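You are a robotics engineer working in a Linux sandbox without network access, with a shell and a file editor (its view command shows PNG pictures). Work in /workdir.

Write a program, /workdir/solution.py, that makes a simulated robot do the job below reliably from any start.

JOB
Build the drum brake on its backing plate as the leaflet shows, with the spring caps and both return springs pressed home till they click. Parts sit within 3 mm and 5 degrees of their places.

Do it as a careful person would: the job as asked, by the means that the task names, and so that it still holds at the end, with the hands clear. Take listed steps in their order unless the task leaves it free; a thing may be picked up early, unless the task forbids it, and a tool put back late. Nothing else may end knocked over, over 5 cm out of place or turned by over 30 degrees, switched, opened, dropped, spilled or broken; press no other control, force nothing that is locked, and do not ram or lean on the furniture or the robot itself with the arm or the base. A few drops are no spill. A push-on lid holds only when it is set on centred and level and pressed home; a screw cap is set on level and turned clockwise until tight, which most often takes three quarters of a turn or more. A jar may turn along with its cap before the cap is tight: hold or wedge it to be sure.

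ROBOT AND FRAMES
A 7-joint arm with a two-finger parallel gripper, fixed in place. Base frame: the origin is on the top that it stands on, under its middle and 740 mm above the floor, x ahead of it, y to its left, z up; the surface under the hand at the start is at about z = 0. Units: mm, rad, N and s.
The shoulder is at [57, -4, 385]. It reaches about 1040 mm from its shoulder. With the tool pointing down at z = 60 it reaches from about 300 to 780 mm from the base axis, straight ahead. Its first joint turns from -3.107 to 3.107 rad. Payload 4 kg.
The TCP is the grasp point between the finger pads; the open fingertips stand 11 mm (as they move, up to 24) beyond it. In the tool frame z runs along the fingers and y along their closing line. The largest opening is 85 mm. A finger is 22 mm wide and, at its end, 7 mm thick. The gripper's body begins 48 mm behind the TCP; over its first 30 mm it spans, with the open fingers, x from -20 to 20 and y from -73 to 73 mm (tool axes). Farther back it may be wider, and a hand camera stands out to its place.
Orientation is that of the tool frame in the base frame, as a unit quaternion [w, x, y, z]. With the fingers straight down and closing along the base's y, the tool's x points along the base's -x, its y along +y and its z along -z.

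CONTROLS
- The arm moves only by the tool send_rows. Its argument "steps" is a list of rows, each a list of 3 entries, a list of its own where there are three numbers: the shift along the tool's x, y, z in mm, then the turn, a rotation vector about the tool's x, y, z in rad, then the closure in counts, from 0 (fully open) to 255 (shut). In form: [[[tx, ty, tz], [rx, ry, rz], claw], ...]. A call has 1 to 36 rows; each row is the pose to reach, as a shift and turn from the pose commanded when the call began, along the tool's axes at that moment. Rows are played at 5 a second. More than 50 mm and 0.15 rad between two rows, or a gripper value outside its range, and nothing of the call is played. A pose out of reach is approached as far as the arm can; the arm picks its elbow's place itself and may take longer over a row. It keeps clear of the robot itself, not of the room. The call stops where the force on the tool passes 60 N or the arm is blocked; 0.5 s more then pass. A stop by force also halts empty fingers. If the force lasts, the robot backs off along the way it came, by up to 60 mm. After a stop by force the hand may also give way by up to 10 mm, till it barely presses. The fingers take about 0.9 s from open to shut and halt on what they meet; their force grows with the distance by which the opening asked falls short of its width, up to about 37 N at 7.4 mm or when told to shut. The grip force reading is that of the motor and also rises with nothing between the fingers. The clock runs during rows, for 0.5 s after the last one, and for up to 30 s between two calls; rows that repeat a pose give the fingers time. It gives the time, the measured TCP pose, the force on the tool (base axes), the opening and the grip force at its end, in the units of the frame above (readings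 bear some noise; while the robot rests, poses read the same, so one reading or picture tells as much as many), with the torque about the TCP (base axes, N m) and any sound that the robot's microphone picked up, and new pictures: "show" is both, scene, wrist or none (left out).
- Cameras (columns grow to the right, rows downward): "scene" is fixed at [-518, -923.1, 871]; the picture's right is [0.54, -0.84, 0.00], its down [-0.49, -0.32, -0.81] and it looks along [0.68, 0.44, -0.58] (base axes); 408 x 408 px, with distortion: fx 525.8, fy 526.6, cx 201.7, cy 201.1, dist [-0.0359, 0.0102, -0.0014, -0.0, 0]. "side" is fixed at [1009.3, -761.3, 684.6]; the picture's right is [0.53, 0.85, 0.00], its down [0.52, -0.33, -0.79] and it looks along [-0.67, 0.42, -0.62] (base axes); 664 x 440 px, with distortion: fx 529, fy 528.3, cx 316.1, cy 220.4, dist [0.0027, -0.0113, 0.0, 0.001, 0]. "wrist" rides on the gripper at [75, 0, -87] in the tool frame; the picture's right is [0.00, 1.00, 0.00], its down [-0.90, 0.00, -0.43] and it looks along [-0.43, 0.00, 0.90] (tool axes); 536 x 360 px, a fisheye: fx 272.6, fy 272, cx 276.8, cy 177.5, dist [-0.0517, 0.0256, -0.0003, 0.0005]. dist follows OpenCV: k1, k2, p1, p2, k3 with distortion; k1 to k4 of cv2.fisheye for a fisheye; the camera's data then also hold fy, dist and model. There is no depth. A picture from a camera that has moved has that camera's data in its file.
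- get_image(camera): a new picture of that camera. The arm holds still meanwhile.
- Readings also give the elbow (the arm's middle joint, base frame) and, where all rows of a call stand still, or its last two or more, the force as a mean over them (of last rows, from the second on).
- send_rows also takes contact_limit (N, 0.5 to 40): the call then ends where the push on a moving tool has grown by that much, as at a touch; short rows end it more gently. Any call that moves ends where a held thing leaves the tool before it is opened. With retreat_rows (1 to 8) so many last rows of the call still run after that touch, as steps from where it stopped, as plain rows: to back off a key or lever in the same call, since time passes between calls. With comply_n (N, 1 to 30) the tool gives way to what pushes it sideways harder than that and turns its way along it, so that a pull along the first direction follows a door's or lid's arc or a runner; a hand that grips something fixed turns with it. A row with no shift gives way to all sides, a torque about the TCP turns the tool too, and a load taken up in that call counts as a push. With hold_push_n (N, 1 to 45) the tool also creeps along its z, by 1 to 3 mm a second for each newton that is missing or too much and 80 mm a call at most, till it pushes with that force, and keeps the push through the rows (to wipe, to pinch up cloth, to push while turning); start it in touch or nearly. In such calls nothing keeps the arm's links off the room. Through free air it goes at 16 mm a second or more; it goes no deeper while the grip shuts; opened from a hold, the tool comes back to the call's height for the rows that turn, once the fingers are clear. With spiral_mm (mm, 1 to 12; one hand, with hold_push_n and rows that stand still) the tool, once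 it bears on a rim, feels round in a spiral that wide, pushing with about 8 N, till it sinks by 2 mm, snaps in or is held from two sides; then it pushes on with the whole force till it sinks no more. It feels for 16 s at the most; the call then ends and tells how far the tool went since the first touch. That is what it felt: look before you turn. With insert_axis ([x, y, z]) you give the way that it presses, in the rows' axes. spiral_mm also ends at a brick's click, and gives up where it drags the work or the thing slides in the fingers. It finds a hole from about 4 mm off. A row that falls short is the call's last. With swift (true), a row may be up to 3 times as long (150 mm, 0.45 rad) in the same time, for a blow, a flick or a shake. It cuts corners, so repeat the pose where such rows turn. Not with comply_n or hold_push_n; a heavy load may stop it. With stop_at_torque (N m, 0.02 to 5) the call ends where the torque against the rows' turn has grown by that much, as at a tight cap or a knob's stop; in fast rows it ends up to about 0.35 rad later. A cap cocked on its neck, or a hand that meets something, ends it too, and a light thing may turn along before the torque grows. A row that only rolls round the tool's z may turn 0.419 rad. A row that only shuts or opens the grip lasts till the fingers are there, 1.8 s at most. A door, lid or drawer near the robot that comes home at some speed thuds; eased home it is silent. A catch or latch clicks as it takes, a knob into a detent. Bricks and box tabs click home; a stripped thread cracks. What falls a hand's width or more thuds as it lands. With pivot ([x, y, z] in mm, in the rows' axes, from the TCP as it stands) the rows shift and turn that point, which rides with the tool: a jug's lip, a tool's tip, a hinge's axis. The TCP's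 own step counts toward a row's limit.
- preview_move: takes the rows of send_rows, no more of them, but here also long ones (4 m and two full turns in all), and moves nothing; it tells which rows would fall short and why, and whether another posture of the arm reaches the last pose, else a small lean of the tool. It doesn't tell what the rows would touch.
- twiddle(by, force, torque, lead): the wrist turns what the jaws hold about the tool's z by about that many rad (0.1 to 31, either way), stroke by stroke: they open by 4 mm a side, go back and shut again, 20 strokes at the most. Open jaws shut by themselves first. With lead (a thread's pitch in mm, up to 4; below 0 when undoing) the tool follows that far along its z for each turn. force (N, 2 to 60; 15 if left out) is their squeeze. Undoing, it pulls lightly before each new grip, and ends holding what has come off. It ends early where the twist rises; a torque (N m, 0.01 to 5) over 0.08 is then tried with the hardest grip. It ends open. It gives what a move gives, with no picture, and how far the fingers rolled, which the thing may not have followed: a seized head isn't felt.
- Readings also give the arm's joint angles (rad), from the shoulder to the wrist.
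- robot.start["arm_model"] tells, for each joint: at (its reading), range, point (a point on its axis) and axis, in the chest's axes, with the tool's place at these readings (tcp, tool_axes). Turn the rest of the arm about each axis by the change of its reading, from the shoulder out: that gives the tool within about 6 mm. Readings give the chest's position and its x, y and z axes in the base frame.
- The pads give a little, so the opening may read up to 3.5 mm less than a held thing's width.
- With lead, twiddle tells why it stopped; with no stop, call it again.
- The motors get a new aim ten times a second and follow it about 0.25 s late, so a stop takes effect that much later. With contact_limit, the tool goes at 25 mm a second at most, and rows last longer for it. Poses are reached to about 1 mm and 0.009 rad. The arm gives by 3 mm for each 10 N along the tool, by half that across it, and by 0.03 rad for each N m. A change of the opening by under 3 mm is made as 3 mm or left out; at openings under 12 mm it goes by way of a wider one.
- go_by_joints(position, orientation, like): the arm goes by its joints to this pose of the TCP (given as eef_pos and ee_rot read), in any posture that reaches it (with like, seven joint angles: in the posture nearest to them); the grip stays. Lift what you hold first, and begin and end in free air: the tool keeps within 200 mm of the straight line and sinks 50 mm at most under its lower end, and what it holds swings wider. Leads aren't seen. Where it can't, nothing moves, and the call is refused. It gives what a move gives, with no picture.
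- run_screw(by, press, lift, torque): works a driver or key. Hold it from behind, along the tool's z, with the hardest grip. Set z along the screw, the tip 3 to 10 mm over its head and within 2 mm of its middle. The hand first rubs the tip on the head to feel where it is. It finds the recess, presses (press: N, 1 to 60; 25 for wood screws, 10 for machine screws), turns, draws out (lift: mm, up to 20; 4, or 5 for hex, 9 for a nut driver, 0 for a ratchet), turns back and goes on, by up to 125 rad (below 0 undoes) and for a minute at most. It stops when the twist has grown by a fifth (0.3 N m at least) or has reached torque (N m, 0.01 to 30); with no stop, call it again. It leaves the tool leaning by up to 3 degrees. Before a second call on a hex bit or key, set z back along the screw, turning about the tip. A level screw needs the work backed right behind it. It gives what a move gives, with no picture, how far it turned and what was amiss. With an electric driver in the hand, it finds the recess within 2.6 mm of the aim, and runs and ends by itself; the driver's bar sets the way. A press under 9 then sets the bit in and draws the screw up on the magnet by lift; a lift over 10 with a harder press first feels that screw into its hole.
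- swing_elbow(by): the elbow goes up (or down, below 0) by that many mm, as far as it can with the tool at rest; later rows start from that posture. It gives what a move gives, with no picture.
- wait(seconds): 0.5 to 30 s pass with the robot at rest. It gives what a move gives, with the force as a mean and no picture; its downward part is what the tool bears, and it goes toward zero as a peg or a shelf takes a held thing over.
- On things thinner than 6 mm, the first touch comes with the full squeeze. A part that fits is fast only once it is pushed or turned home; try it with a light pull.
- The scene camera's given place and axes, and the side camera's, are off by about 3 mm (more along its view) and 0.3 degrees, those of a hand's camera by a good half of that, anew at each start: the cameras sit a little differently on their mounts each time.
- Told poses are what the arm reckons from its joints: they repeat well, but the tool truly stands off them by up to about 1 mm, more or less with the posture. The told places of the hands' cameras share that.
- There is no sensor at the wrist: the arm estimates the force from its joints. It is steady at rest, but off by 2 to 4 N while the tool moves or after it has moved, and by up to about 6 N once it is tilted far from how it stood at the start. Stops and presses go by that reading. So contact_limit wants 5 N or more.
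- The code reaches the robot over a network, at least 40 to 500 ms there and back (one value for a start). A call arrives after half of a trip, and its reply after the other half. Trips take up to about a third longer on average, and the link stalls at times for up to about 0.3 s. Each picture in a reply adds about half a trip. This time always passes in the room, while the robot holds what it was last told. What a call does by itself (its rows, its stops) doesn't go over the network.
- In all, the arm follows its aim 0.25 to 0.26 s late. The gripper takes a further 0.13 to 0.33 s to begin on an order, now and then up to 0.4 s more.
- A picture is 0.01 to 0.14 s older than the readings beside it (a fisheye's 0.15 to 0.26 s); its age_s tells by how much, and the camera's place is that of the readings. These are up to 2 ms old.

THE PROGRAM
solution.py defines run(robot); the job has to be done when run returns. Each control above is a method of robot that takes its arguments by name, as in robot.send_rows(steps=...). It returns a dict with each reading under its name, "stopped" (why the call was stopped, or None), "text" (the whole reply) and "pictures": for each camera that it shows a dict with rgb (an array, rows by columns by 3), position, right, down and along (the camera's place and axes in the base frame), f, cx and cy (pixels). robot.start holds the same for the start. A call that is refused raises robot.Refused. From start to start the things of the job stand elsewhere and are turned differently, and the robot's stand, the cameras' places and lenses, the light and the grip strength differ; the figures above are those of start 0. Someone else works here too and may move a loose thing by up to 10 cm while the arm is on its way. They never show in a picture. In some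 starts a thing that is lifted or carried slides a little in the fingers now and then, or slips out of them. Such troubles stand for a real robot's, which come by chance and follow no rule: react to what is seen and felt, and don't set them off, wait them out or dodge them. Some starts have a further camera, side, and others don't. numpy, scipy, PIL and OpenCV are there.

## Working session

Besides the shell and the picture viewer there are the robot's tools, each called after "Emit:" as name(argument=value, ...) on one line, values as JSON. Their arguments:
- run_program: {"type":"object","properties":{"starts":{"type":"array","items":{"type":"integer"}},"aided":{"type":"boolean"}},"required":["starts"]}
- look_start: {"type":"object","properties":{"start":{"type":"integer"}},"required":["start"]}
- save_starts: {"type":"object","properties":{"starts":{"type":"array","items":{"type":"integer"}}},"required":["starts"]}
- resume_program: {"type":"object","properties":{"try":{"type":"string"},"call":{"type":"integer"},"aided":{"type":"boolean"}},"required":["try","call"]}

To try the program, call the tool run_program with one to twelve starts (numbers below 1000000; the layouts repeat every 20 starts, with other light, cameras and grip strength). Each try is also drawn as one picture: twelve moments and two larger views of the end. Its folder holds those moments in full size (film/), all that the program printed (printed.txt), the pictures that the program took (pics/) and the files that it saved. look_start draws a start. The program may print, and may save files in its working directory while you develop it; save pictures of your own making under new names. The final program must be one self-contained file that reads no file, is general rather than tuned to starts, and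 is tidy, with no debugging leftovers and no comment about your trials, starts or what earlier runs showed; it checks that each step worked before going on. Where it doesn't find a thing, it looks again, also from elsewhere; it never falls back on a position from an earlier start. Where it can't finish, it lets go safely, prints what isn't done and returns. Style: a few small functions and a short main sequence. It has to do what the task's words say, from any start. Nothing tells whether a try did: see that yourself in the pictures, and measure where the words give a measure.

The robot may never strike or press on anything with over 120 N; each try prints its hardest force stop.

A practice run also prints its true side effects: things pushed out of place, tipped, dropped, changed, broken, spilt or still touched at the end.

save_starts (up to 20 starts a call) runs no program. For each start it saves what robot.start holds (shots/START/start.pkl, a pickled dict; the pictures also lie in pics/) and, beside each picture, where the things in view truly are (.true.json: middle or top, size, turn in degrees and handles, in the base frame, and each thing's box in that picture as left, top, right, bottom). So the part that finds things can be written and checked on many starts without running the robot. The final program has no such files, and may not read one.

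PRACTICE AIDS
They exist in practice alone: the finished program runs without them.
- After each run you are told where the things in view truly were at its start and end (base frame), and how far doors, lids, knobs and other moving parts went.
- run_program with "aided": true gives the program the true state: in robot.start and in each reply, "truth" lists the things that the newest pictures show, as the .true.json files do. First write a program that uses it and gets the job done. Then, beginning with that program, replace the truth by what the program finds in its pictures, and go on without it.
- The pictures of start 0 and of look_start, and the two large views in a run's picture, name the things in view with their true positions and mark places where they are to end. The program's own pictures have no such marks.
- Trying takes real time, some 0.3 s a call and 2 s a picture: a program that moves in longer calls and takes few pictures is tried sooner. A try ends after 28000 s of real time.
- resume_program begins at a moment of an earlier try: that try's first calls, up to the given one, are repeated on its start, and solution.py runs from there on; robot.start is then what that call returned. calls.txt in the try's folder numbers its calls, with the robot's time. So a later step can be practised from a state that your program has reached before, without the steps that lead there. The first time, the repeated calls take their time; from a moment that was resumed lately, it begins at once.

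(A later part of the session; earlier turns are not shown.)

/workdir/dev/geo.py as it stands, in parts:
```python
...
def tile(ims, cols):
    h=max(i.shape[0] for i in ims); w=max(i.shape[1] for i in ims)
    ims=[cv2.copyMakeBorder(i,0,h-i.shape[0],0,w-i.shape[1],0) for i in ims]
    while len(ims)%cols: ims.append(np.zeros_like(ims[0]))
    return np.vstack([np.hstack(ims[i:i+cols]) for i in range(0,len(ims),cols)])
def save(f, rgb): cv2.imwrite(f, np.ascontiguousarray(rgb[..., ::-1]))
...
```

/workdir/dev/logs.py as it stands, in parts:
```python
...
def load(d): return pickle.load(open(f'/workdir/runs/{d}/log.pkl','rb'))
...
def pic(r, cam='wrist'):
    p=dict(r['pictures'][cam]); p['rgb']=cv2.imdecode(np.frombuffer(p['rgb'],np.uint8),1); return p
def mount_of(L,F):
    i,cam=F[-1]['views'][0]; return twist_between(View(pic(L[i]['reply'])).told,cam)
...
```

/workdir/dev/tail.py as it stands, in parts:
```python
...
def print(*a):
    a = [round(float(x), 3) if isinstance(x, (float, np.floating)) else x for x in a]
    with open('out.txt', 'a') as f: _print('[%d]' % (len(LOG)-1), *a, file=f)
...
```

Emit:
run_program(starts=[15,16,17,18,19,20,21,22,23,24,25,34], aided=true)

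```text
start 15: the program ran to its end; ended at 455 s after 196 calls; force stops 0; side effects: none; picture: runs/010_start15/film.png
truly, at the start (base frame, mm): brake cam middle [675.0, -260.0, 30.0], turned 0.0 degrees; leading brakeshoe middle [179.0, -352.0, 27.0], turned 0.0 degrees; anchor pin middle [650.0, -320.0, 26.0], turned 0.0 degrees; steady spring middle [90.0, -260.0, 20.0], turned 0.0 degrees; trailing brakeshoe middle [560.0, -353.0, 27.0], turned 0.0 degrees; anchor pin middle [702.0, -320.0, 26.0], turned 0.0 degrees; steady spring middle [38.0, -260.0, 20.0], turned 0.0 degrees; spring cap middle [90.0, -317.0, 17.0], turned 0.0 degrees; return spring middle [65.0, -422.0, 25.0], turned 90.0 degrees; spring cap middle [38.0, -317.0, 17.0], turned 0.0 degrees; return spring middle [675.0, -422.0, 25.0], turned 90.0 degrees; brake leaflet middle [484.0, -92.0, 133.0], turned -2.0 degrees; backing plate middle [370.0, -345.0, 47.0], turned 0.0 degrees; brake board middle [370.0, -355.0, 12.0], turned 0.0 degrees
truly, at the end (base frame, mm): brake cam middle [370.0, -268.0, 53.0], turned 0.0 degrees; leading brakeshoe middle [317.0, -343.0, 51.0], turned 0.0 degrees; anchor pin middle [388.0, -422.0, 50.0], turned 0.0 degrees; steady spring middle [295.0, -346.0, 61.0], turned 0.0 degrees; trailing brakeshoe middle [423.0, -343.0, 51.0], turned 0.0 degrees; anchor pin middle [352.0, -422.0, 50.0], turned 0.0 degrees; steady spring middle [445.0, -345.0, 61.0], turned 0.0 degrees; spring cap middle [445.0, -346.0, 74.0], turned 0.0 degrees; return spring middle [370.0, -292.0, 54.0], turned 0.0 degrees; spring cap middle [295.0, -346.0, 74.0], turned 0.0 degrees; return spring middle [370.0, -400.0, 54.0], turned 0.0 degrees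; backing plate middle [370.0, -346.0, 47.0], turned 0.0 degrees; brake board middle [370.0, -355.0, 12.0], turned 0.0 degrees; brake leaflet middle [484.0, -92.0, 133.0], turned -2.0 degrees

start 16: the program ran to its end; ended at 443 s after 194 calls; force stops 0; side effects: none; picture: runs/010_start16/film.png
truly, at the start (base frame, mm): brake cam middle [310.0, 625.0, 30.0], turned 90.0 degrees; leading brakeshoe middle [402.0, 130.0, 27.0], turned 90.0 degrees; anchor pin middle [370.0, 600.0, 26.0], turned 90.0 degrees; steady spring middle [310.0, 40.0, 20.0], turned 90.0 degrees; trailing brakeshoe middle [402.0, 511.0, 27.0], turned 90.0 degrees; anchor pin middle [370.0, 652.0, 26.0], turned 90.0 degrees; steady spring middle [310.0, -12.0, 20.0], turned 90.0 degrees; spring cap middle [367.0, 40.0, 17.0], turned 90.0 degrees; return spring middle [472.0, 15.0, 25.0], turned 180.0 degrees; spring cap middle [367.0, -12.0, 17.0], turned 90.0 degrees; return spring middle [472.0, 625.0, 25.0], turned 180.0 degrees; brake leaflet middle [136.0, 357.0, 133.0], turned 90.0 degrees; backing plate middle [395.0, 320.0, 47.0], turned 90.0 degrees; brake board middle [405.0, 320.0, 12.0], turned 90.0 degrees
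truly, at the end (base frame, mm): brake cam middle [317.0, 321.0, 53.0], turned 89.0 degrees; leading brakeshoe middle [393.0, 268.0, 51.0], turned 90.0 degrees; anchor pin middle [471.0, 339.0, 50.0], turned 90.0 degrees; steady spring middle [396.0, 395.0, 61.0], turned 90.0 degrees; trailing brakeshoe middle [393.0, 374.0, 51.0], turned 90.0 degrees; anchor pin middle [472.0, 303.0, 50.0], turned 90.0 degrees; steady spring middle [396.0, 245.0, 61.0], turned 90.0 degrees; spring cap middle [395.0, 395.0, 74.0], turned 90.0 degrees; return spring middle [341.0, 320.0, 54.0], turned 90.0 degrees; spring cap middle [395.0, 245.0, 74.0], turned 90.0 degrees; return spring middle [449.0, 320.0, 54.0], turned 90.0 degrees; backing plate middle [395.0, 320.0, 47.0], turned 90.0 degrees; brake board middle [405.0, 320.0, 12.0], turned 90.0 degrees; brake leaflet middle [136.0, 357.0, 133.0], turned 90.0 degrees

start 17: the program ran to its end; ended at 524 s after 200 calls; force stops 0; side effects: none; picture: runs/010_start17/film.png
truly, at the start (base frame, mm): brake cam middle [675.0, -260.0, 30.0], turned 0.0 degrees; leading brakeshoe middle [179.0, -352.0, 27.0], turned 0.0 degrees; anchor pin middle [650.0, -320.0, 26.0], turned 0.0 degrees; steady spring middle [90.0, -260.0, 20.0], turned 0.0 degrees; trailing brakeshoe middle [560.0, -353.0, 27.0], turned 0.0 degrees; anchor pin middle [702.0, -320.0, 26.0], turned 0.0 degrees; steady spring middle [38.0, -260.0, 20.0], turned 0.0 degrees; spring cap middle [90.0, -317.0, 17.0], turned 0.0 degrees; return spring middle [65.0, -422.0, 25.0], turned 90.0 degrees; spring cap middle [38.0, -317.0, 17.0], turned 0.0 degrees; return spring middle [675.0, -422.0, 25.0], turned 90.0 degrees; backing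 plate middle [370.0, -345.0, 47.0], turned 0.0 degrees; brake board middle [370.0, -355.0, 12.0], turned 0.0 degrees; brake leaflet middle [461.0, -53.0, 133.0], turned -12.0 degrees
truly, at the end (base frame, mm): brake cam middle [370.0, -267.0, 53.0], turned 0.0 degrees; leading brakeshoe middle [317.0, -343.0, 51.0], turned 0.0 degrees; anchor pin middle [352.0, -421.0, 50.0], turned 0.0 degrees; steady spring middle [445.0, -345.0, 61.0], turned 0.0 degrees; trailing brakeshoe middle [423.0, -343.0, 51.0], turned 0.0 degrees; anchor pin middle [388.0, -421.0, 50.0], turned 0.0 degrees; steady spring middle [295.0, -346.0, 61.0], turned 0.0 degrees; spring cap middle [445.0, -345.0, 74.0], turned 0.0 degrees; return spring middle [370.0, -291.0, 54.0], turned 0.0 degrees; spring cap middle [295.0, -345.0, 74.0], turned 0.0 degrees; return spring middle [370.0, -399.0, 54.0], turned 0.0 degrees; backing plate middle [370.0, -345.0, 47.0], turned 0.0 degrees; brake board middle [370.0, -355.0, 12.0], turned 0.0 degrees; brake leaflet middle [461.0, -53.0, 133.0], turned -12.0 degrees

start 18: the program ran to its end; ended at 458 s after 197 calls; force stops 0; side effects: none; picture: runs/010_start18/film.png
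truly, at the start (base frame, mm): brake cam middle [310.0, 625.0, 30.0], turned 90.0 degrees; leading brakeshoe middle [402.0, 129.0, 27.0], turned 90.0 degrees; anchor pin middle [370.0, 600.0, 26.0], turned 90.0 degrees; steady spring middle [310.0, 40.0, 20.0], turned 90.0 degrees; trailing brakeshoe middle [403.0, 511.0, 27.0], turned 90.0 degrees; anchor pin middle [370.0, 652.0, 26.0], turned 90.0 degrees; steady spring middle [310.0, -12.0, 20.0], turned 90.0 degrees; spring cap middle [367.0, 40.0, 17.0], turned 90.0 degrees; return spring middle [472.0, 15.0, 25.0], turned 180.0 degrees; spring cap middle [367.0, -12.0, 17.0], turned 90.0 degrees; return spring middle [472.0, 625.0, 25.0], turned 180.0 degrees; brake leaflet middle [112.0, 381.0, 133.0], turned 92.0 degrees; backing plate middle [395.0, 320.0, 47.0], turned 90.0 degrees; brake board middle [405.0, 320.0, 12.0], turned 90.0 degrees
truly, at the end (base frame, mm): brake cam middle [317.0, 320.0, 53.0], turned 91.0 degrees; leading brakeshoe middle [393.0, 267.0, 51.0], turned 90.0 degrees; anchor pin middle [471.0, 338.0, 50.0], turned 90.0 degrees; steady spring middle [395.0, 396.0, 61.0], turned 103.0 degrees; trailing brakeshoe middle [393.0, 373.0, 51.0], turned 90.0 degrees; anchor pin middle [471.0, 302.0, 50.0], turned 90.0 degrees; steady spring middle [394.0, 246.0, 61.0], turned 90.0 degrees; spring cap middle [395.0, 395.0, 74.0], turned 90.0 degrees; return spring middle [341.0, 320.0, 54.0], turned 90.0 degrees; spring cap middle [395.0, 245.0, 74.0], turned 90.0 degrees; return spring middle [435.0, 471.0, 17.0], turned 150.0 degrees; backing plate middle [395.0, 320.0, 47.0], turned 90.0 degrees; brake board middle [405.0, 320.0, 12.0], turned 90.0 degrees; brake leaflet middle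 [112.0, 381.0, 133.0], turned 92.0 degrees; blue shorts middle [205.0, 824.0, 33.0], its own corners (two of the hem, then the upper outer ends) [[213.0, 877.0, 1.0], [96.0, 871.0, 1.0], [82.0, 763.0, 3.0], [231.0, 736.0, 3.0]], the middle of its top edge [127.0, 808.0, 1.0], 18% lying open

start 19: the program ran to its end; ended at 510 s after 207 calls; force stops 0; side effects: none; picture: runs/010_start19/film.png
truly, at the start (base frame, mm): brake cam middle [675.0, -260.0, 30.0], turned 0.0 degrees; leading brakeshoe middle [179.0, -352.0, 27.0], turned 0.0 degrees; anchor pin middle [650.0, -320.0, 26.0], turned 0.0 degrees; steady spring middle [90.0, -260.0, 20.0], turned 0.0 degrees; trailing brakeshoe middle [560.0, -353.0, 27.0], turned 0.0 degrees; anchor pin middle [702.0, -320.0, 26.0], turned 0.0 degrees; steady spring middle [38.0, -260.0, 20.0], turned 0.0 degrees; spring cap middle [90.0, -317.0, 17.0], turned 0.0 degrees; return spring middle [65.0, -422.0, 25.0], turned 90.0 degrees; spring cap middle [38.0, -317.0, 17.0], turned 0.0 degrees; return spring middle [675.0, -422.0, 25.0], turned 90.0 degrees; brake leaflet middle [448.0, -55.0, 133.0], turned 7.0 degrees
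truly, at the end (base frame, mm): brake cam middle [370.0, -267.0, 53.0], turned -1.0 degrees; leading brakeshoe middle [318.0, -343.0, 51.0], turned 0.0 degrees; anchor pin middle [352.0, -422.0, 50.0], turned 0.0 degrees; steady spring middle [445.0, -345.0, 61.0], turned 0.0 degrees; trailing brakeshoe middle [423.0, -343.0, 51.0], turned 0.0 degrees; anchor pin middle [388.0, -421.0, 50.0], turned 0.0 degrees; steady spring middle [296.0, -345.0, 61.0], turned 0.0 degrees; spring cap middle [445.0, -345.0, 74.0], turned 0.0 degrees; return spring middle [370.0, -291.0, 54.0], turned 0.0 degrees; spring cap middle [295.0, -345.0, 74.0], turned 0.0 degrees; return spring middle [370.0, -399.0, 54.0], turned 0.0 degrees; backing plate middle [370.0, -345.0, 47.0], turned 0.0 degrees; brake board middle [370.0, -355.0, 12.0], turned 0.0 degrees; brake leaflet middle [448.0, -55.0, 133.0], turned 7.0 degrees

start 20: the program ran to its end; ended at 273 s after 105 calls; force stops 0; side effects: none; picture: runs/010_start20/film.png
truly, at the start (base frame, mm): brake cam middle [675.0, -260.0, 30.0], turned 0.0 degrees; leading brakeshoe middle [179.0, -352.0, 27.0], turned 0.0 degrees; anchor pin middle [650.0, -320.0, 26.0], turned 0.0 degrees; steady spring middle [90.0, -260.0, 20.0], turned 0.0 degrees; trailing brakeshoe middle [560.0, -353.0, 27.0], turned 0.0 degrees; anchor pin middle [702.0, -320.0, 26.0], turned 0.0 degrees; steady spring middle [38.0, -260.0, 20.0], turned 0.0 degrees; spring cap middle [90.0, -317.0, 17.0], turned 0.0 degrees; return spring middle [65.0, -422.0, 25.0], turned 90.0 degrees; spring cap middle [38.0, -317.0, 17.0], turned 0.0 degrees; return spring middle [675.0, -422.0, 25.0], turned 90.0 degrees
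truly, at the end (base frame, mm): brake cam middle [370.0, -267.0, 53.0], turned 0.0 degrees; leading brakeshoe middle [317.0, -343.0, 51.0], turned 0.0 degrees; anchor pin middle [352.0, -421.0, 50.0], turned 0.0 degrees; steady spring middle [90.0, -260.0, 20.0], turned 0.0 degrees; trailing brakeshoe middle [423.0, -342.0, 51.0], turned 0.0 degrees; anchor pin middle [388.0, -421.0, 50.0], turned 0.0 degrees; steady spring middle [38.0, -260.0, 20.0], turned 0.0 degrees; spring cap middle [90.0, -317.0, 17.0], turned 0.0 degrees; return spring middle [65.0, -422.0, 25.0], turned 90.0 degrees; spring cap middle [38.0, -317.0, 17.0], turned 0.0 degrees; return spring middle [675.0, -422.0, 25.0], turned 90.0 degrees; backing plate middle [370.0, -345.0, 47.0], turned 0.0 degrees; brake leaflet middle [473.0, -56.0, 133.0], turned 0.0 degrees; brake board middle [370.0, -355.0, 12.0], turned 0.0 degrees; blue shorts middle [874.0, -155.0, 33.0], its own corners (two of the hem, then the upper outer ends) [[926.0, -164.0, 1.0], [921.0, -46.0, 1.0], [813.0, -32.0, 3.0], [786.0, -181.0, 3.0]], the middle of its top edge [858.0, -77.0, 1.0], 18% lying open

start 21: the program ran to its end; ended at 288 s after 112 calls; force stops 0; side effects: none; picture: runs/010_start21/film.png
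truly, at the start (base frame, mm): brake cam middle [310.0, 625.0, 30.0], turned 90.0 degrees; leading brakeshoe middle [402.0, 129.0, 27.0], turned 90.0 degrees; anchor pin middle [370.0, 600.0, 26.0], turned 90.0 degrees; steady spring middle [310.0, 40.0, 20.0], turned 90.0 degrees; trailing brakeshoe middle [403.0, 511.0, 27.0], turned 90.0 degrees; anchor pin middle [370.0, 652.0, 26.0], turned 90.0 degrees; steady spring middle [310.0, -12.0, 20.0], turned 90.0 degrees; spring cap middle [367.0, 40.0, 17.0], turned 90.0 degrees; return spring middle [472.0, 15.0, 25.0], turned 180.0 degrees; spring cap middle [367.0, -12.0, 17.0], turned 90.0 degrees; return spring middle [472.0, 625.0, 25.0], turned 180.0 degrees; backing plate middle [395.0, 320.0, 47.0], turned 90.0 degrees; brake board middle [405.0, 320.0, 12.0], turned 90.0 degrees
truly, at the end (base frame, mm): brake cam middle [317.0, 320.0, 53.0], turned 90.0 degrees; leading brakeshoe middle [393.0, 268.0, 51.0], turned 90.0 degrees; anchor pin middle [424.0, 468.0, 21.0], turned 66.0 degrees; steady spring middle [310.0, 40.0, 20.0], turned 90.0 degrees; trailing brakeshoe middle [393.0, 373.0, 51.0], turned 90.0 degrees; anchor pin middle [471.0, 302.0, 50.0], turned 90.0 degrees; steady spring middle [310.0, -12.0, 20.0], turned 90.0 degrees; spring cap middle [367.0, 40.0, 17.0], turned 90.0 degrees; return spring middle [472.0, 15.0, 25.0], turned 180.0 degrees; spring cap middle [367.0, -12.0, 17.0], turned 90.0 degrees; return spring middle [472.0, 625.0, 25.0], turned 180.0 degrees; backing plate middle [395.0, 320.0, 47.0], turned 90.0 degrees; brake leaflet middle [136.0, 371.0, 133.0], turned 91.0 degrees; brake board middle [405.0, 320.0, 12.0], turned 90.0 degrees; blue shorts middle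 [205.0, 824.0, 33.0], its own corners (two of the hem, then the upper outer ends) [[213.0, 877.0, 1.0], [96.0, 871.0, 1.0], [82.0, 763.0, 3.0], [231.0, 736.0, 3.0]], the middle of its top edge [127.0, 808.0, 1.0], 18% lying open

start 22: the program ran to its end; ended at 1013 s after 334 calls; force stops 0; side effects: none; picture: runs/010_start22/film.png
truly, at the start (base frame, mm): brake cam middle [310.0, 625.0, 30.0], turned 90.0 degrees; leading brakeshoe middle [402.0, 129.0, 27.0], turned 90.0 degrees; anchor pin middle [370.0, 600.0, 26.0], turned 90.0 degrees; steady spring middle [310.0, 40.0, 20.0], turned 90.0 degrees; trailing brakeshoe middle [402.0, 511.0, 27.0], turned 90.0 degrees; anchor pin middle [370.0, 652.0, 26.0], turned 90.0 degrees; steady spring middle [310.0, -12.0, 20.0], turned 90.0 degrees; spring cap middle [367.0, 40.0, 17.0], turned 90.0 degrees; return spring middle [472.0, 15.0, 25.0], turned 180.0 degrees; spring cap middle [367.0, -12.0, 17.0], turned 90.0 degrees; return spring middle [472.0, 625.0, 25.0], turned 180.0 degrees; brake leaflet middle [133.0, 370.0, 133.0], turned 86.0 degrees; backing plate middle [395.0, 320.0, 47.0], turned 90.0 degrees; brake board middle [405.0, 320.0, 12.0], turned 90.0 degrees
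truly, at the end (base frame, mm): brake cam middle [316.0, 319.0, 53.0], turned 90.0 degrees; leading brakeshoe middle [392.0, 267.0, 51.0], turned 90.0 degrees; anchor pin middle [470.0, 301.0, 50.0], turned 90.0 degrees; steady spring middle [309.0, 40.0, 20.0], turned 101.0 degrees; trailing brakeshoe middle [391.0, 372.0, 51.0], turned 90.0 degrees; anchor pin middle [470.0, 337.0, 50.0], turned 90.0 degrees; steady spring middle [395.0, 245.0, 61.0], turned 90.0 degrees; spring cap middle [367.0, 40.0, 17.0], turned 90.0 degrees; return spring middle [472.0, 15.0, 25.0], turned 180.0 degrees; spring cap middle [367.0, -12.0, 17.0], turned 90.0 degrees; return spring middle [472.0, 625.0, 25.0], turned 180.0 degrees; backing plate middle [394.0, 319.0, 47.0], turned 90.0 degrees; brake board middle [405.0, 320.0, 12.0], turned 90.0 degrees; brake leaflet middle [133.0, 370.0, 133.0], turned 86.0 degrees

start 23: the program ran to its end; ended at 123 s after 49 calls; force stops 0; side effects: none; picture: runs/010_start23/film.png
truly, at the start (base frame, mm): brake cam middle [310.0, 625.0, 30.0], turned 90.0 degrees; leading brakeshoe middle [402.0, 129.0, 27.0], turned 90.0 degrees; anchor pin middle [370.0, 600.0, 26.0], turned 90.0 degrees; steady spring middle [310.0, 40.0, 20.0], turned 90.0 degrees; trailing brakeshoe middle [403.0, 511.0, 27.0], turned 90.0 degrees; anchor pin middle [370.0, 652.0, 26.0], turned 90.0 degrees; steady spring middle [310.0, -12.0, 20.0], turned 90.0 degrees; spring cap middle [367.0, 40.0, 17.0], turned 90.0 degrees; return spring middle [472.0, 15.0, 25.0], turned 180.0 degrees; spring cap middle [367.0, -12.0, 17.0], turned 90.0 degrees; return spring middle [472.0, 625.0, 25.0], turned 180.0 degrees; brake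 leaflet middle [123.0, 356.0, 133.0], turned 87.0 degrees; backing plate middle [395.0, 320.0, 47.0], turned 90.0 degrees; brake board middle [405.0, 320.0, 12.0], turned 90.0 degrees
truly, at the end (base frame, mm): brake cam middle [317.0, 320.0, 53.0], turned 90.0 degrees; leading brakeshoe middle [402.0, 129.0, 27.0], turned 90.0 degrees; anchor pin middle [370.0, 600.0, 26.0], turned 90.0 degrees; steady spring middle [310.0, 40.0, 20.0], turned 90.0 degrees; trailing brakeshoe middle [403.0, 511.0, 27.0], turned 90.0 degrees; anchor pin middle [370.0, 652.0, 26.0], turned 90.0 degrees; steady spring middle [310.0, -12.0, 20.0], turned 90.0 degrees; spring cap middle [367.0, 40.0, 17.0], turned 90.0 degrees; return spring middle [472.0, 15.0, 25.0], turned 180.0 degrees; spring cap middle [367.0, -12.0, 17.0], turned 90.0 degrees; return spring middle [472.0, 625.0, 25.0], turned 180.0 degrees; backing plate middle [395.0, 320.0, 47.0], turned 90.0 degrees; brake board middle [405.0, 320.0, 12.0], turned 90.0 degrees; brake leaflet middle [123.0, 356.0, 133.0], turned 87.0 degrees; blue shorts middle [205.0, 824.0, 33.0], its own corners (two of the hem, then the upper outer ends) [[213.0, 876.0, 1.0], [96.0, 871.0, 1.0], [82.0, 763.0, 3.0], [231.0, 736.0, 3.0]], the middle of its top edge [127.0, 808.0, 1.0], 18% lying open

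start 24: the program ran to its end; ended at 525 s after 206 calls; force stops 0; side effects: none; picture: runs/010_start24/film.png
truly, at the start (base frame, mm): brake cam middle [675.0, -260.0, 30.0], turned 0.0 degrees; leading brakeshoe middle [179.0, -352.0, 27.0], turned 0.0 degrees; anchor pin middle [650.0, -320.0, 26.0], turned 0.0 degrees; steady spring middle [90.0, -260.0, 20.0], turned 0.0 degrees; trailing brakeshoe middle [560.0, -353.0, 27.0], turned 0.0 degrees; anchor pin middle [702.0, -320.0, 26.0], turned 0.0 degrees; steady spring middle [38.0, -260.0, 20.0], turned 0.0 degrees; spring cap middle [90.0, -317.0, 17.0], turned 0.0 degrees; return spring middle [65.0, -422.0, 25.0], turned 90.0 degrees; spring cap middle [38.0, -317.0, 17.0], turned 0.0 degrees; return spring middle [675.0, -422.0, 25.0], turned 90.0 degrees; backing plate middle [370.0, -345.0, 47.0], turned 0.0 degrees; brake board middle [370.0, -355.0, 12.0], turned 0.0 degrees; brake leaflet middle [489.0, -57.0, 133.0], turned 5.0 degrees
truly, at the end (base frame, mm): brake cam middle [370.0, -268.0, 53.0], turned 0.0 degrees; leading brakeshoe middle [317.0, -343.0, 51.0], turned 0.0 degrees; anchor pin middle [388.0, -422.0, 50.0], turned 0.0 degrees; steady spring middle [444.0, -346.0, 61.0], turned 0.0 degrees; trailing brakeshoe middle [422.0, -343.0, 51.0], turned 0.0 degrees; anchor pin middle [352.0, -422.0, 50.0], turned 0.0 degrees; steady spring middle [295.0, -346.0, 61.0], turned 0.0 degrees; spring cap middle [445.0, -346.0, 74.0], turned 17.0 degrees; return spring middle [370.0, -291.0, 54.0], turned 0.0 degrees; spring cap middle [295.0, -345.0, 74.0], turned 15.0 degrees; return spring middle [501.0, -334.0, 23.0], turned 51.0 degrees; brake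 leaflet middle [489.0, -57.0, 133.0], turned 5.0 degrees; backing plate middle [370.0, -345.0, 47.0], turned 0.0 degrees; brake board middle [370.0, -355.0, 12.0], turned 0.0 degrees; blue shorts middle [874.0, -155.0, 33.0], its own corners (two of the hem, then the upper outer ends) [[926.0, -164.0, 1.0], [921.0, -46.0, 1.0], [813.0, -32.0, 3.0], [786.0, -181.0, 3.0]], the middle of its top edge [858.0, -77.0, 1.0], 18% lying open

start 25: the program ran to its end; ended at 456 s after 202 calls; force stops 0; side effects: none; picture: runs/010_start25/film.png
truly, at the start (base frame, mm): brake cam middle [310.0, 625.0, 30.0], turned 90.0 degrees; leading brakeshoe middle [402.0, 129.0, 27.0], turned 90.0 degrees; anchor pin middle [370.0, 600.0, 26.0], turned 90.0 degrees; steady spring middle [310.0, 40.0, 20.0], turned 90.0 degrees; trailing brakeshoe middle [403.0, 511.0, 27.0], turned 90.0 degrees; anchor pin middle [370.0, 652.0, 26.0], turned 90.0 degrees; steady spring middle [310.0, -12.0, 20.0], turned 90.0 degrees; spring cap middle [367.0, 40.0, 17.0], turned 90.0 degrees; return spring middle [472.0, 15.0, 25.0], turned 180.0 degrees; spring cap middle [367.0, -12.0, 17.0], turned 90.0 degrees; return spring middle [472.0, 625.0, 25.0], turned 180.0 degrees; backing plate middle [395.0, 320.0, 47.0], turned 90.0 degrees; brake board middle [405.0, 320.0, 12.0], turned 90.0 degrees; brake leaflet middle [117.0, 359.0, 133.0], turned 92.0 degrees
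truly, at the end (base frame, mm): brake cam middle [318.0, 320.0, 53.0], turned 92.0 degrees; leading brakeshoe middle [393.0, 267.0, 51.0], turned 90.0 degrees; anchor pin middle [472.0, 302.0, 50.0], turned 90.0 degrees; steady spring middle [396.0, 246.0, 61.0], turned 90.0 degrees; trailing brakeshoe middle [393.0, 373.0, 51.0], turned 90.0 degrees; anchor pin middle [472.0, 339.0, 50.0], turned 90.0 degrees; steady spring middle [395.0, 395.0, 61.0], turned 90.0 degrees; spring cap middle [396.0, 395.0, 74.0], turned 90.0 degrees; return spring middle [342.0, 320.0, 54.0], turned 90.0 degrees; spring cap middle [396.0, 245.0, 74.0], turned 90.0 degrees; return spring middle [450.0, 320.0, 54.0], turned 90.0 degrees; backing plate middle [396.0, 320.0, 47.0], turned 90.0 degrees; brake board middle [405.0, 320.0, 12.0], turned 90.0 degrees; brake leaflet middle [117.0, 359.0, 133.0], turned 92.0 degrees

start 34: the program ran to its end; ended at 111 s after 43 calls; force stops 0; side effects: none; picture: runs/010_start34/film.png
truly, at the start (base frame, mm): brake cam middle [675.0, -260.0, 30.0], turned 0.0 degrees; leading brakeshoe middle [179.0, -352.0, 27.0], turned 0.0 degrees; anchor pin middle [650.0, -320.0, 26.0], turned 0.0 degrees; steady spring middle [90.0, -260.0, 20.0], turned 0.0 degrees; trailing brakeshoe middle [560.0, -353.0, 27.0], turned 0.0 degrees; anchor pin middle [702.0, -320.0, 26.0], turned 0.0 degrees; steady spring middle [38.0, -260.0, 20.0], turned 0.0 degrees; spring cap middle [90.0, -317.0, 17.0], turned 0.0 degrees; return spring middle [65.0, -422.0, 25.0], turned 90.0 degrees; spring cap middle [38.0, -317.0, 17.0], turned 0.0 degrees; return spring middle [675.0, -422.0, 25.0], turned 90.0 degrees; brake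 leaflet middle [463.0, -80.0, 133.0], turned 6.0 degrees; backing plate middle [370.0, -345.0, 47.0], turned 0.0 degrees; brake board middle [370.0, -355.0, 12.0], turned 0.0 degrees
truly, at the end (base frame, mm): brake cam middle [645.0, -262.0, 22.0], turned -105.0 degrees; leading brakeshoe middle [179.0, -352.0, 27.0], turned 0.0 degrees; anchor pin middle [650.0, -320.0, 26.0], turned 0.0 degrees; steady spring middle [90.0, -260.0, 20.0], turned 0.0 degrees; trailing brakeshoe middle [560.0, -353.0, 27.0], turned 0.0 degrees; anchor pin middle [702.0, -320.0, 26.0], turned 0.0 degrees; steady spring middle [38.0, -260.0, 20.0], turned 0.0 degrees; spring cap middle [90.0, -317.0, 17.0], turned 0.0 degrees; return spring middle [65.0, -422.0, 25.0], turned 90.0 degrees; spring cap middle [38.0, -317.0, 17.0], turned 0.0 degrees; return spring middle [675.0, -422.0, 25.0], turned 90.0 degrees; brake leaflet middle [463.0, -80.0, 133.0], turned 6.0 degrees; backing plate middle [370.0, -345.0, 47.0], turned 0.0 degrees; brake board middle [370.0, -355.0, 12.0], turned 0.0 degrees; blue shorts middle [874.0, -155.0, 33.0], its own corners (two of the hem, then the upper outer ends) [[926.0, -164.0, 1.0], [921.0, -46.0, 1.0], [813.0, -32.0, 3.0], [786.0, -181.0, 3.0]], the middle of its top edge [858.0, -77.0, 1.0], 18% lying open
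```

```bash
cd /workdir/dev; python ev.py '010*' | cut -c1-235; cd ../runs; for s in 20 23; do echo == $s; tail -14 010_start$s/out.txt | cut -c1-200; done; echo == 22; sed -n '/== steady/,$p' 010_start22/out.txt | cut -c1-130 | grep -v found | head -50
```

```text
010_start15

010_start16

010_start17
  [31] leading brakeshoe moved [ 179. -352.   27.]->[ 181. -411.   27.] yaw 0.0->0.0 tilt 0 tool [ 150.2 -355.3   87.4] ['look:405', 'approach:512'] t=97.9
010_start18
  [53] trailing brakeshoe in hand [0.27 0.73 3.28] tilt 0 yaw 90.0 at [393. 372.  51.] tool [395.4 400.9 107. ]->[395.2 400.7  69.1] gap 39.2 ['lower:559', 'place:592'] t=140.7
  [155] return spring in hand [-0.19  1.63  2.2 ] tilt 1 yaw 90.0 at [342. 321. 113.] tool [471.6  15.5 139.7]->[342.5 322.1 138.9] gap 54.0 ['place:586', 'install:628'] t=371.4
  [177] return spring in hand [-36.49 -14.6   94.92] tilt 79 yaw 150.0 at [435. 471.  17.] tool [470.1 622.9 139.2]->[458.2 475.4 139.6] gap 9.2 ['place:586', 'install:628'] t=410.6
010_start19

010_start20

010_start21
  [35] leading brakeshoe in hand [-0.97  0.    2.83] tilt 1 yaw 90.0 at [391. 267. 121.] tool [406.6 100.9 140.4]->[396.6 239.9 139.2] gap 39.0 ['place:586', 'install:628'] t=94.9
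  [44] trailing brakeshoe moved [403. 511.  27.]->[376. 527.  27.] yaw 90.0->86.0 tilt 0 tool [406.7 540.3  86.3] ['look:405', 'approach:512'] t=122.5
  [72] anchor pin in hand [49.82 -8.14 90.62] tilt 77 yaw 66.0 at [424. 468.  21.] tool [371.5 600.7 139.3]->[432.7 418.4 140.7] gap 0.0 ['place:586', 'install:628'] t=191.9
010_start22
  [122] steady spring in hand [ 0.01  5.22 14.89] tilt 0 yaw 90.0 at [395. 245.  61.] tool [393.2 245.2  95.7]->[388.4 245.2 110.6] gap 14.7 ['place:597', 'install:628'] t=338.4
  [133] steady spring in hand [ 8.97  8.55 14.46] tilt 0 yaw 90.0 at [395. 244.  61.] tool [393.8 243.5  95.8]->[386.1 235.3 110.3] gap 14.7 ['place:597', 'install:628'] t=373.3
  [139] steady spring in hand [-2.   -2.49 -6.27] tilt 0 yaw 90.0 at [395. 244.  61.] tool [392.4 242.3 101.9]->[394.7 244.   95.6] gap 14.7 ['lower:563', 'place:592'] t=385.1
  [140] steady spring in hand [-0.1   0.06 19.8 ] tilt 0 yaw 90.0 at [395. 244.  61.] tool [394.7 244.   95.6]->[394.7 244.1 115.4] gap 14.7 ['place:597', 'install:628'] t=386.7
  [165] steady spring in hand [ 1.31  6.28 16.59] tilt 0 yaw 89.0 at [393. 245.  61.] tool [393.2 244.3  96.3]->[387.4 243.2 112.9] gap 14.7 ['place:597', 'install:628'] t=467.8
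  [172] steady spring in hand [-0.68  0.04 20.69] tilt 0 yaw 89.0 at [394. 245.  61.] tool [396.2 243.9  96.4]->[396.4 244.3 117.1] gap 14.7 ['place:597', 'install:628'] t=486.5
  [178] steady spring in hand [1.1  2.19 0.33] tilt 1 yaw 89.0 at [395. 244.  61.] tool [395.5 246.   96.3]->[393.4 243.3  96.6] gap 14.7 ['lower:563', 'place:592'] t=514.1
  [179] steady spring in hand [ 8.87  8.13 14.22] tilt 0 yaw 89.0 at [395. 244.  61.] tool [393.4 243.3  96.6]->[386.1 235.2 110.9] gap 14.7 ['place:597', 'install:628'] t=515.9
  [185] steady spring in hand [-1.49 -2.51 -6.16] tilt 0 yaw 89.0 at [395. 244.  61.] tool [391.9 242.8 102.5]->[394.1 244.1  96.3] gap 14.7 ['lower:563', 'place:592'] t=527.5
  [186] steady spring in hand [ 0.06  0.86 19.5 ] tilt 0 yaw 89.0 at [395. 244.  61.] tool [394.1 244.1  96.3]->[393.3 244.1 115.8] gap 14.7 ['place:597', 'install:628'] t=529.0
  [211] steady spring in hand [ 6.77  6.26 14.38] tilt 0 yaw 89.0 at [394. 244.  61.] tool [393.7 243.9  96. ]->[388.  237.7 110.4] gap 14.7 ['place:597', 'install:628'] t=611.6
  [218] steady spring in hand [-0.63  0.75 19.79] tilt 0 yaw 89.0 at [396. 245.  61.] tool [396.6 245.7  96.2]->[396.3 246.5 116. ] gap 14.7 ['place:597', 'install:628'] t=630.5
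  [225] steady spring in hand [ 4.17  3.8  14.08] tilt 0 yaw 90.0 at [394. 244.  61.] tool [393.9 244.1  96.1]->[390.5 240.4 110.2] gap 14.7 ['place:597', 'install:628'] t=659.8
  [232] steady spring in hand [-0.89  0.46 20.6 ] tilt 0 yaw 90.0 at [396. 245.  61.] tool [396.4 245.1  96.2]->[396.3 246.  116.8] gap 14.7 ['place:597', 'install:628'] t=679.0
  [257] steady spring in hand [ 2.21  6.74 15.48] tilt 0 yaw 90.0 at [394. 245.  61.] tool [393.4 243.9  96. ]->[387.3 241.8 111.5] gap 14.7 ['place:597', 'install:628'] t=760.6
  [264] steady spring in hand [ 0.96 -0.25 19.53] tilt 0 yaw 90.0 at [395. 245.  61.] tool [395.2 243.5  96.3]->[395.3 243.1 115.8] gap 14.7 ['place:597', 'install:628'] t=779.5
  [271] steady spring in hand [ 6.14  6.88 14.33] tilt 0 yaw 90.0 at [393. 245.  61.] tool [393.5 243.3  96.2]->[387.3 237.7 110.5] gap 14.7 ['place:597', 'install:628'] t=808.6
  [277] steady spring in hand [-0.11  2.4  -0.01] tilt 1 yaw 90.0 at [395. 246.  61.] tool [393.6 244.5  96.2]->[393.2 245.9  96.2] gap 14.7 ['lower:563', 'place:592'] t=835.1
  [278] steady spring in hand [-2.19  0.3  16.5 ] tilt 0 yaw 90.0 at [395. 246.  61.] tool [393.2 245.9  96.2]->[393.1 247.9 112.7] gap 14.7 ['place:597', 'install:628'] t=836.7
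  [304] steady spring in hand [-0.27 -0.2  20.3 ] tilt 0 yaw 90.0 at [395. 244.  61.] tool [394.  242.4  95.7]->[393.9 242.1 116. ] gap 14.7 ['place:597', 'install:628'] t=911.9
  [310] steady spring in hand [ 2.17 -0.54 -0.38] tilt 0 yaw 90.0 at [394. 244.  61.] tool [395.2 245.4  95.7]->[394.3 242.6  95.3] gap 14.7 ['lower:563', 'place:592'] t=930.8
  [311] steady spring in hand [ 1.15 -0.24 20.12] tilt 0 yaw 90.0 at [394. 245.  61.] tool [394.3 242.6  95.3]->[394.2 242.1 115.4] gap 14.7 ['place:597', 'install:628'] t=932.3
  [317] steady spring in hand [1.13 2.2  0.04] tilt 1 yaw 90.0 at [395. 244.  61.] tool [395.4 245.2  95.7]->[393.6 242.5  95.7] gap 14.3 ['lower:563', 'place:592'] t=960.1
  [318] steady spring in hand [ 6.11  6.67 14.06] tilt 0 yaw 90.0 at [395. 244.  61.] tool [393.6 242.5  95.7]->[387.5 237.1 109.8] gap 14.3 ['place:597', 'install:628'] t=961.9
  [325] steady spring in hand [-1.6   0.25 16.61] tilt 0 yaw 90.0 at [395. 245.  61.] tool [393.9 245.3  95.5]->[393.7 246.9 112.1] gap 14.3 ['place:597', 'install:628'] t=990.2
010_start23

010_start24
  [52] trailing brakeshoe in hand [ 0.75 -0.18  3.61] tilt 3 yaw 0.0 at [ 423. -344.   89.] tool [ 450.4 -346.4  111.9]->[ 450.2 -346.7  107.5] gap 39.3 ['lower:558', 'place:592'] t=145.4
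  [156] return spring in hand [ -3.22 -23.74  93.64] tilt 140 yaw 51.0 at [ 501. -334.   23.] tool [ 671.9 -424.2  139.1]->[ 473.  -334.9  140.1] gap 20.7 ['place:586', 'install:628'] t=400.8
010_start25
  [163] return spring in hand [1.52 2.5  0.19] tilt 0 yaw 90.0 at [342. 319. 116.] tool [474.9  15.2 140.8]->[340.7 320.6 140. ] gap 54.0 ['place:586', 'install:628'] t=388.4
010_start34
  [23] brake cam in hand [ 1.71 30.59 95.62] tilt 104 yaw -105.0 at [ 645. -262.   22.] tool [ 675.1 -260.3   74.2]->[ 675.4 -260.5  140.9] gap 0.0 ['rise:399', 'pick:540'] t=64.2
== 20
[71]   found [([702.0, -321.0], 0.69, 0.87), ([650.0, -321.0], 0.85, 0.86), ([674.0, -258.0], 0.24, 0.56), ([523.0, -281.0], 0.42, 0.5), ([550.0, -273.0], 0.36, 0.39), ([335.0, -436.0], 0.26, 0.37)]
[73]   seen [ 701.56 -320.55   12.  ] 0.001 0.923 0.618
[74]   at [ 701.86 -320.53   12.  ] 1.0 0.726
[75]   gap 18.8
[79]   plate [-0.07  0.39  0.    0.   -0.    0.  ] 0.561
[81]   touch [-0.27  0.46 -0.5 ] 1.8
[84]   placed [-0.89  0.56 -0.   -0.   -0.   -0.03] 0.333
[84] anchor pin: it is not on its seat; looking again
[84]   found []
[91]   found [([360.0, -441.0], 0.4, 0.44)]
[97]   found [([359.0, -443.0], 0.34, 0.52), ([-6.0, -555.0], 0.21, 0.52), ([743.0, -555.0], 0.22, 0.5), ([106.0, -554.0], 0.24, 0.48), ([495.0, -555.0], 0.36, 0.48), ([11.0, -555.0], 0.17, 0.47)]
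[103]   found [([364.0, -441.0], 0.38, 0.35)]
[103] Stopped: it was not found. Not fitted: anchor pin, steady spring, steady spring, spring cap, spring cap, return spring, return spring
[105] calls 106 real 433.666 cpu 21.062
== 23
[15]   found [([311.0, 625.0], 0.6, 0.83), ([257.0, 494.0], 0.38, 0.7), ([258.0, 518.0], 0.36, 0.64), ([256.0, 424.0], 0.38, 0.61), ([376.0, 644.0], 0.33, 0.58), ([373.0, 593.0], 0.4, 0.58)]
[17]   seen [310.14 624.33  12.  ] 1.553 0.769 1.068
[18]   at [310.26 624.65  12.  ] 0.692 0.299
[19]   gap 12.0
[23]   plate [-0.14  0.15  0.    0.    0.   -0.  ] 0.642
[25]   touch [-0.22 -0.45  0.8 ] 3.4
[28]   placed [ 0.12  0.97  0.    0.   -0.   -0.  ] 0.288
[28] brake cam: it is not on its seat; looking again
[28]   found []
[35]   found [([257.0, 495.0], 0.36, 0.68), ([258.0, 513.0], 0.44, 0.65), ([256.0, 426.0], 0.42, 0.64), ([256.0, 468.0], 0.28, 0.61), ([376.0, 645.0], 0.38, 0.58), ([375.0, 593.0], 0.29, 0.57)]
[41]   found [([255.0, 289.0], 0.38, 0.75), ([256.0, 304.0], 0.31, 0.73), ([600.0, 672.0], 0.27, 0.71), ([599.0, -33.0], 0.16, 0.68), ([254.0, 266.0], 0.5, 0.66), ([257.0, 321.0], 0.13, 0.64)]
[47]   found [([372.0, 593.0], 0.3, 0.53), ([375.0, 645.0], 0.39, 0.53), ([328.0, 482.0], 0.37, 0.44), ([480.0, 503.0], 0.28, 0.41), ([476.0, 478.0], 0.21, 0.41), ([486.0, 330.0], 0.35, 0.38)]
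[47] Stopped: it was not found. Not fitted: brake cam, leading shoe, trailing shoe, anchor pin, anchor pin, steady spring, steady spring, spring cap, spring cap, return spring, return spring
[49] calls 50 real 182.815 cpu 10.477
== 22
[89] == steady spring
[91]   seen [310.02 -11.7   12.  ] 1.573 0.816 1.024
[92]   at [309.53 -11.7   12.  ] 0.737 -0.374
[93]   gap 14.7
[97]   plate [ 0.9  -1.19  0.    0.    0.   -0.  ] 0.655
[99]   touch [-0.38  0.59 -0.1 ] 0.9
[102]   placed [ 0.67  0.24  0.    0.   -0.    0.  ] 0.289
[102] steady spring: it is not on its seat; looking again
[111]   seen [309.95  40.08  12.  ] 1.573 0.868 1.24
[112]   seen [310.13  40.28  12.  ] 1.573 0.868 0.264
[113]   at [309.68  39.92  12.  ] 0.816 -0.373
[114]   gap 14.7
[118]   plate [ 0.93 -0.95  0.    0.    0.   -0.  ] 0.657
[120]   touch [ 0.28  0.49 16.  ] 1.5
[121]   spiral [-0.92  0.69 16.  ] 0
[125]   plate [ 1.05 -1.25  0.    0.    0.   -0.  ] 0.604
[131]   touch [-0.21  0.23 16.1 ] 0.3
[132]   spiral [-1.21 -2.07 16.1 ] 0
[138]   touch [-2.61 -3.27 22.2 ] -0.3
[139]    STOP ['move:383', 'lower:563', 'place:592', 'install:628'] stopped in row 4: it sank and bears again, or is held from two
[139]   spiral [-0.31 -1.57 15.9 ] 0
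[144]   touch [ 0.57 -0.04 -0.1 ] 0.3
[146] steady spring: it did not go in; looking again
[155]   seen [309.48  40.57  12.01] 1.568 0.816 0.777
[156]   at [308.94  39.65  12.01] 0.789 0.423
[157]   gap 14.7
[161]   plate [-0.21  0.07  0.    0.    0.   -0.  ] 0.631
[163]   touch [-0.28 -0.26 15.9 ] 3.2
[164]   spiral [-1.88 -1.06 15.8 ] 0
[168]   plate [-0.31  0.15  0.    0.   -0.    0.  ] 0.632
[170]   touch [-1.58 -0.56 15.9 ] 1.7
[171]    STOP ['move:383', 'lower:563', 'place:592', 'install:628'] stopped in row 4: it sank and bears again, or is held from two
[171]   spiral [ 1.12 -1.46 15.9 ] 0
[177]   touch [ 0.42  0.64 15.8 ] 0.2
[178]   spiral [-1.68 -2.06 16.1 ] 0
[184]   touch [-3.18 -2.56 22.  ] -0.2
[185]    STOP ['move:383', 'lower:563', 'place:592', 'install:628'] stopped in row 4: it sank and bears again, or is held from two
[185]   spiral [-0.98 -1.26 15.8 ] 0
[190]   touch [ 0.76 -0.05 -0.2 ] 1.1
[192] steady spring: it did not go in; looking again
[201]   seen [309.88  40.52  12.01] 1.568 0.842 1.041
[202]   at [309.2   40.17  12.01] 0.789 0.123
[203]   gap 14.7
[207]   plate [-0.1   0.53 -0.    0.   -0.   -0.  ] 0.649
[209]   touch [-0.24  0.18 15.7 ] 0.7
[210]   spiral [-1.34 -2.12 15.8 ] 0
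[214]   plate [-0.38  0.46  0.    0.   -0.   -0.  ] 0.643
[216]   touch [-1.44 -1.32 15.9 ] 1.8
[217]    STOP ['move:383', 'lower:563', 'place:592', 'install:628'] stopped in row 4: it sank and bears again, or is held from two
[217]   spiral [ 1.56 -0.32 16.  ] 0
```

```bash
cd /workdir/dev; python - <<'EOF'
from logs import *
L,F=load('009_start14'); am=L[0]['reply']['arm_model']; print(am)
m=mount_of(L,F); ims=[]
for d,a,b in (('009_start14',11,108),('010_start21',15,None),('010_start24',15,None),('010_start34',15,None)):
    L,F=load(d); idx=[i for i,e in enumerate(L) if e['reply'].get('pictures') and any('survey' in w for w in e['where'])]
    b=b or idx[5]; A=pic(L[a]['reply'])['rgb']; B=pic(L[b]['reply'])['rgb']
    print(d,L[a]['reply']['eef_pos'],L[b]['reply']['eef_pos'],L[a]['reply']['ee_rot'],L[b]['reply']['ee_rot'])
    ims+=[B[:260],np.clip(3*abs(A.astype(int)-B),0,255).astype(np.uint8)[:260]]
geo.save('/workdir/pics/a0.png',geo.tile(ims,2))
EOF
```

```text
{'at': [-1.47184, 0.5133, 0.08866, 1.409, -0.04608, 1.22138, -1.57725], 'range': [[-3.05433, 3.05433], [-2.19911, 2.19911], [-3.05433, 3.05433], [0.03491, 2.53073], [-3.05433, 3.05433], [-2.04204, 2.04204], [-3.05433, 3.05433]], 'point': [[60.0, 0.0, -128.3], [54.7, -0.5, 0.0], [58.5, -104.0, 183.3], [75.1, -206.6, 366.3], [82.6, -402.3, 294.7], [83.4, -501.8, 258.4], [83.6, -501.8, 91.0]], 'axis': [[0.0, 0.0, 1.0], [0.9951, 0.0989, 0.0], [-0.0485, 0.4886, -0.8712], [0.9988, 0.0218, -0.0434], [-0.0056, 0.9396, 0.3423], [1.0, 0.006, -0.0001], [0.0001, 0.0, 1.0]], 'slides': [False, False, False, False, False, False, False], 'tcp': [83.5, -501.8, -51.1], 'tool_axes': [[-1.0, 0.0004, 0.0001], [0.0004, 1.0, 0.0], [-0.0001, 0.0, -1.0]]}
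009_start14 [120.0, -355.0, 235.1] [119.8, -355.4, 234.6] [0.001, -0.706, 0.708, -0.001] [0.002, 0.707, -0.707, 0.002]Traceback (most recent call last):
  File "<stdin>", line 6, in <module>
  File "/workdir/dev/logs.py", line 12, in pic
    p=dict(r['pictures'][cam]); p['rgb']=cv2.imdecode(np.frombuffer(p['rgb'],np.uint8),1); return p
           ~~~~~~~~~~~~~^^^^^
KeyError: 'wrist'
```

View /workdir/pics/a0.png

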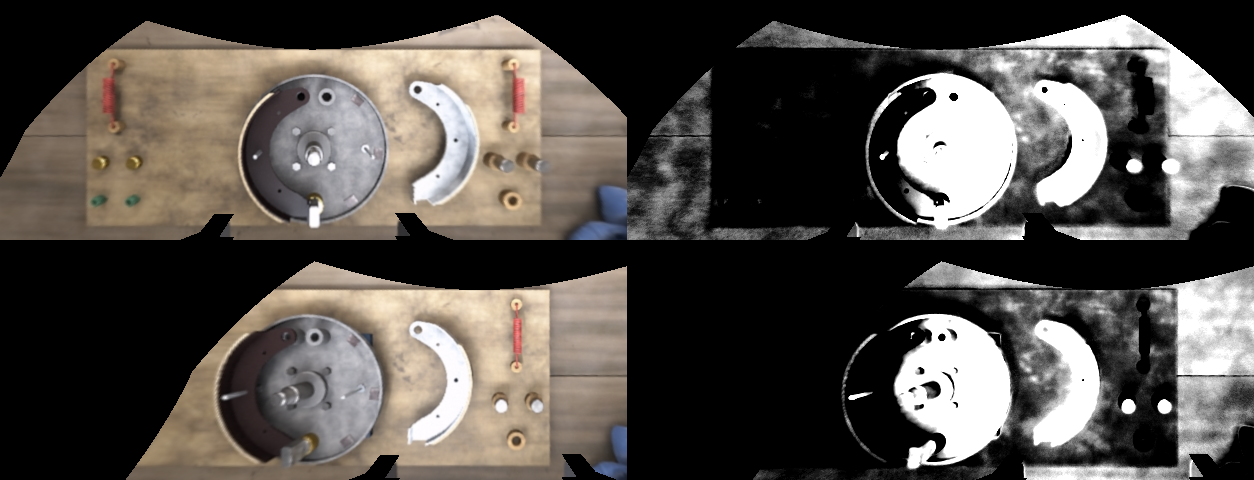

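```bash
cd /workdir/dev; cat >> logs.py <<'EOF'
def shots(L,name): return [i for i,e in enumerate(L) if 'wrist' in (e['reply'].get('pictures') or {}) and any(name in w for w in e['where'])]
EOF
python - <<'EOF'
from logs import *
ims=[]
for d,a,k in (('009_start14',11,3),('010_start21',15,5),('010_start24',15,5),('010_start34',15,5)):
    L,F=load(d); idx=shots(L,'survey')
    print([(i,e['where'][:2],list(e['reply']['pictures'])) for i,e in enumerate(L) if e['reply'].get('pictures') and 'wrist' not in e['reply']['pictures']][:3])
    b=idx[k]; A=pic(L[a]['reply'])['rgb']; B=pic(L[b]['reply'])['rgb']
    ims+=[B[:260],np.clip(3*abs(A.astype(int)-B),0,255).astype(np.uint8)[:260]]
geo.save('/workdir/pics/a0.png',geo.tile(ims,2))
EOF
```

```text
[]
[]Traceback (most recent call last):
  File "<stdin>", line 6, in <module>
  File "/workdir/dev/logs.py", line 12, in pic
    p=dict(r['pictures'][cam]); p['rgb']=cv2.imdecode(np.frombuffer(p['rgb'],np.uint8),1); return p
           ~~~~~~~~~~~~~^^^^^
KeyError: 'wrist'
```

View /workdir/pics/a0.png

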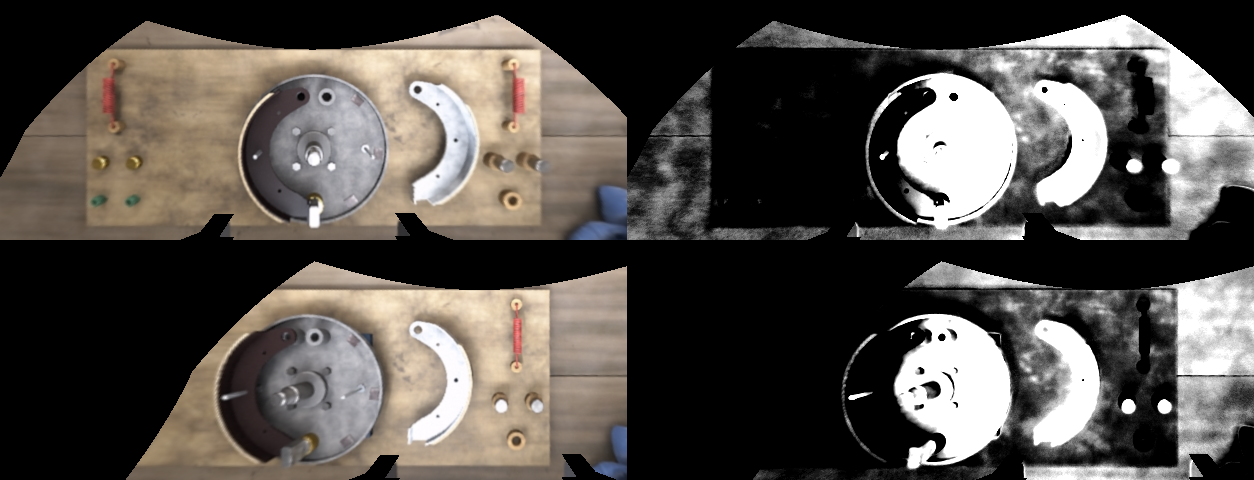

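```bash
cd /workdir/dev; python - <<'EOF'
from logs import *
ims=[]
for d,j,k in (('009_start14',0,3),('010_start21',2,5),('010_start24',2,5),('010_start34',2,5)):
    L,F=load(d); idx=shots(L,'survey'); print(idx)
    A=pic(L[idx[j]]['reply'])['rgb']; B=pic(L[idx[k]]['reply'])['rgb']
    ims+=[B[:260],np.clip(3*abs(A.astype(int)-B),0,255).astype(np.uint8)[:260]]
geo.save('/workdir/pics/a1.png',geo.tile(ims,2))
EOF
```

```text
[11, 13, 15, 108, 110, 112, 129, 131, 133, 135, 137, 139, 141, 143, 145]
[10, 12, 14, 47, 49, 51, 74, 76, 78, 94, 96, 98, 100, 102, 104, 106, 108, 110]
[11, 13, 15, 158, 160, 162, 188, 190, 192, 194, 196, 198, 200, 202, 204]
[11, 13, 15, 25, 27, 29, 31, 33, 35, 37, 39, 41]
```

```bash
cd /workdir/dev; python - <<'EOF'
from logs import *
ims=[]
for d,j,k in (('009_start14',11,108),('010_start21',51,78),('010_start24',15,162),('010_start34',15,29)):
    L,F=load(d)
    A=pic(L[j]['reply'])['rgb']; B=pic(L[k]['reply'])['rgb']
    ims+=[B[:260],np.clip(3*abs(A.astype(int)-B),0,255).astype(np.uint8)[:260]]
geo.save('/workdir/pics/a1.png',geo.tile(ims,2))
EOF
```

```text
(no output)
```

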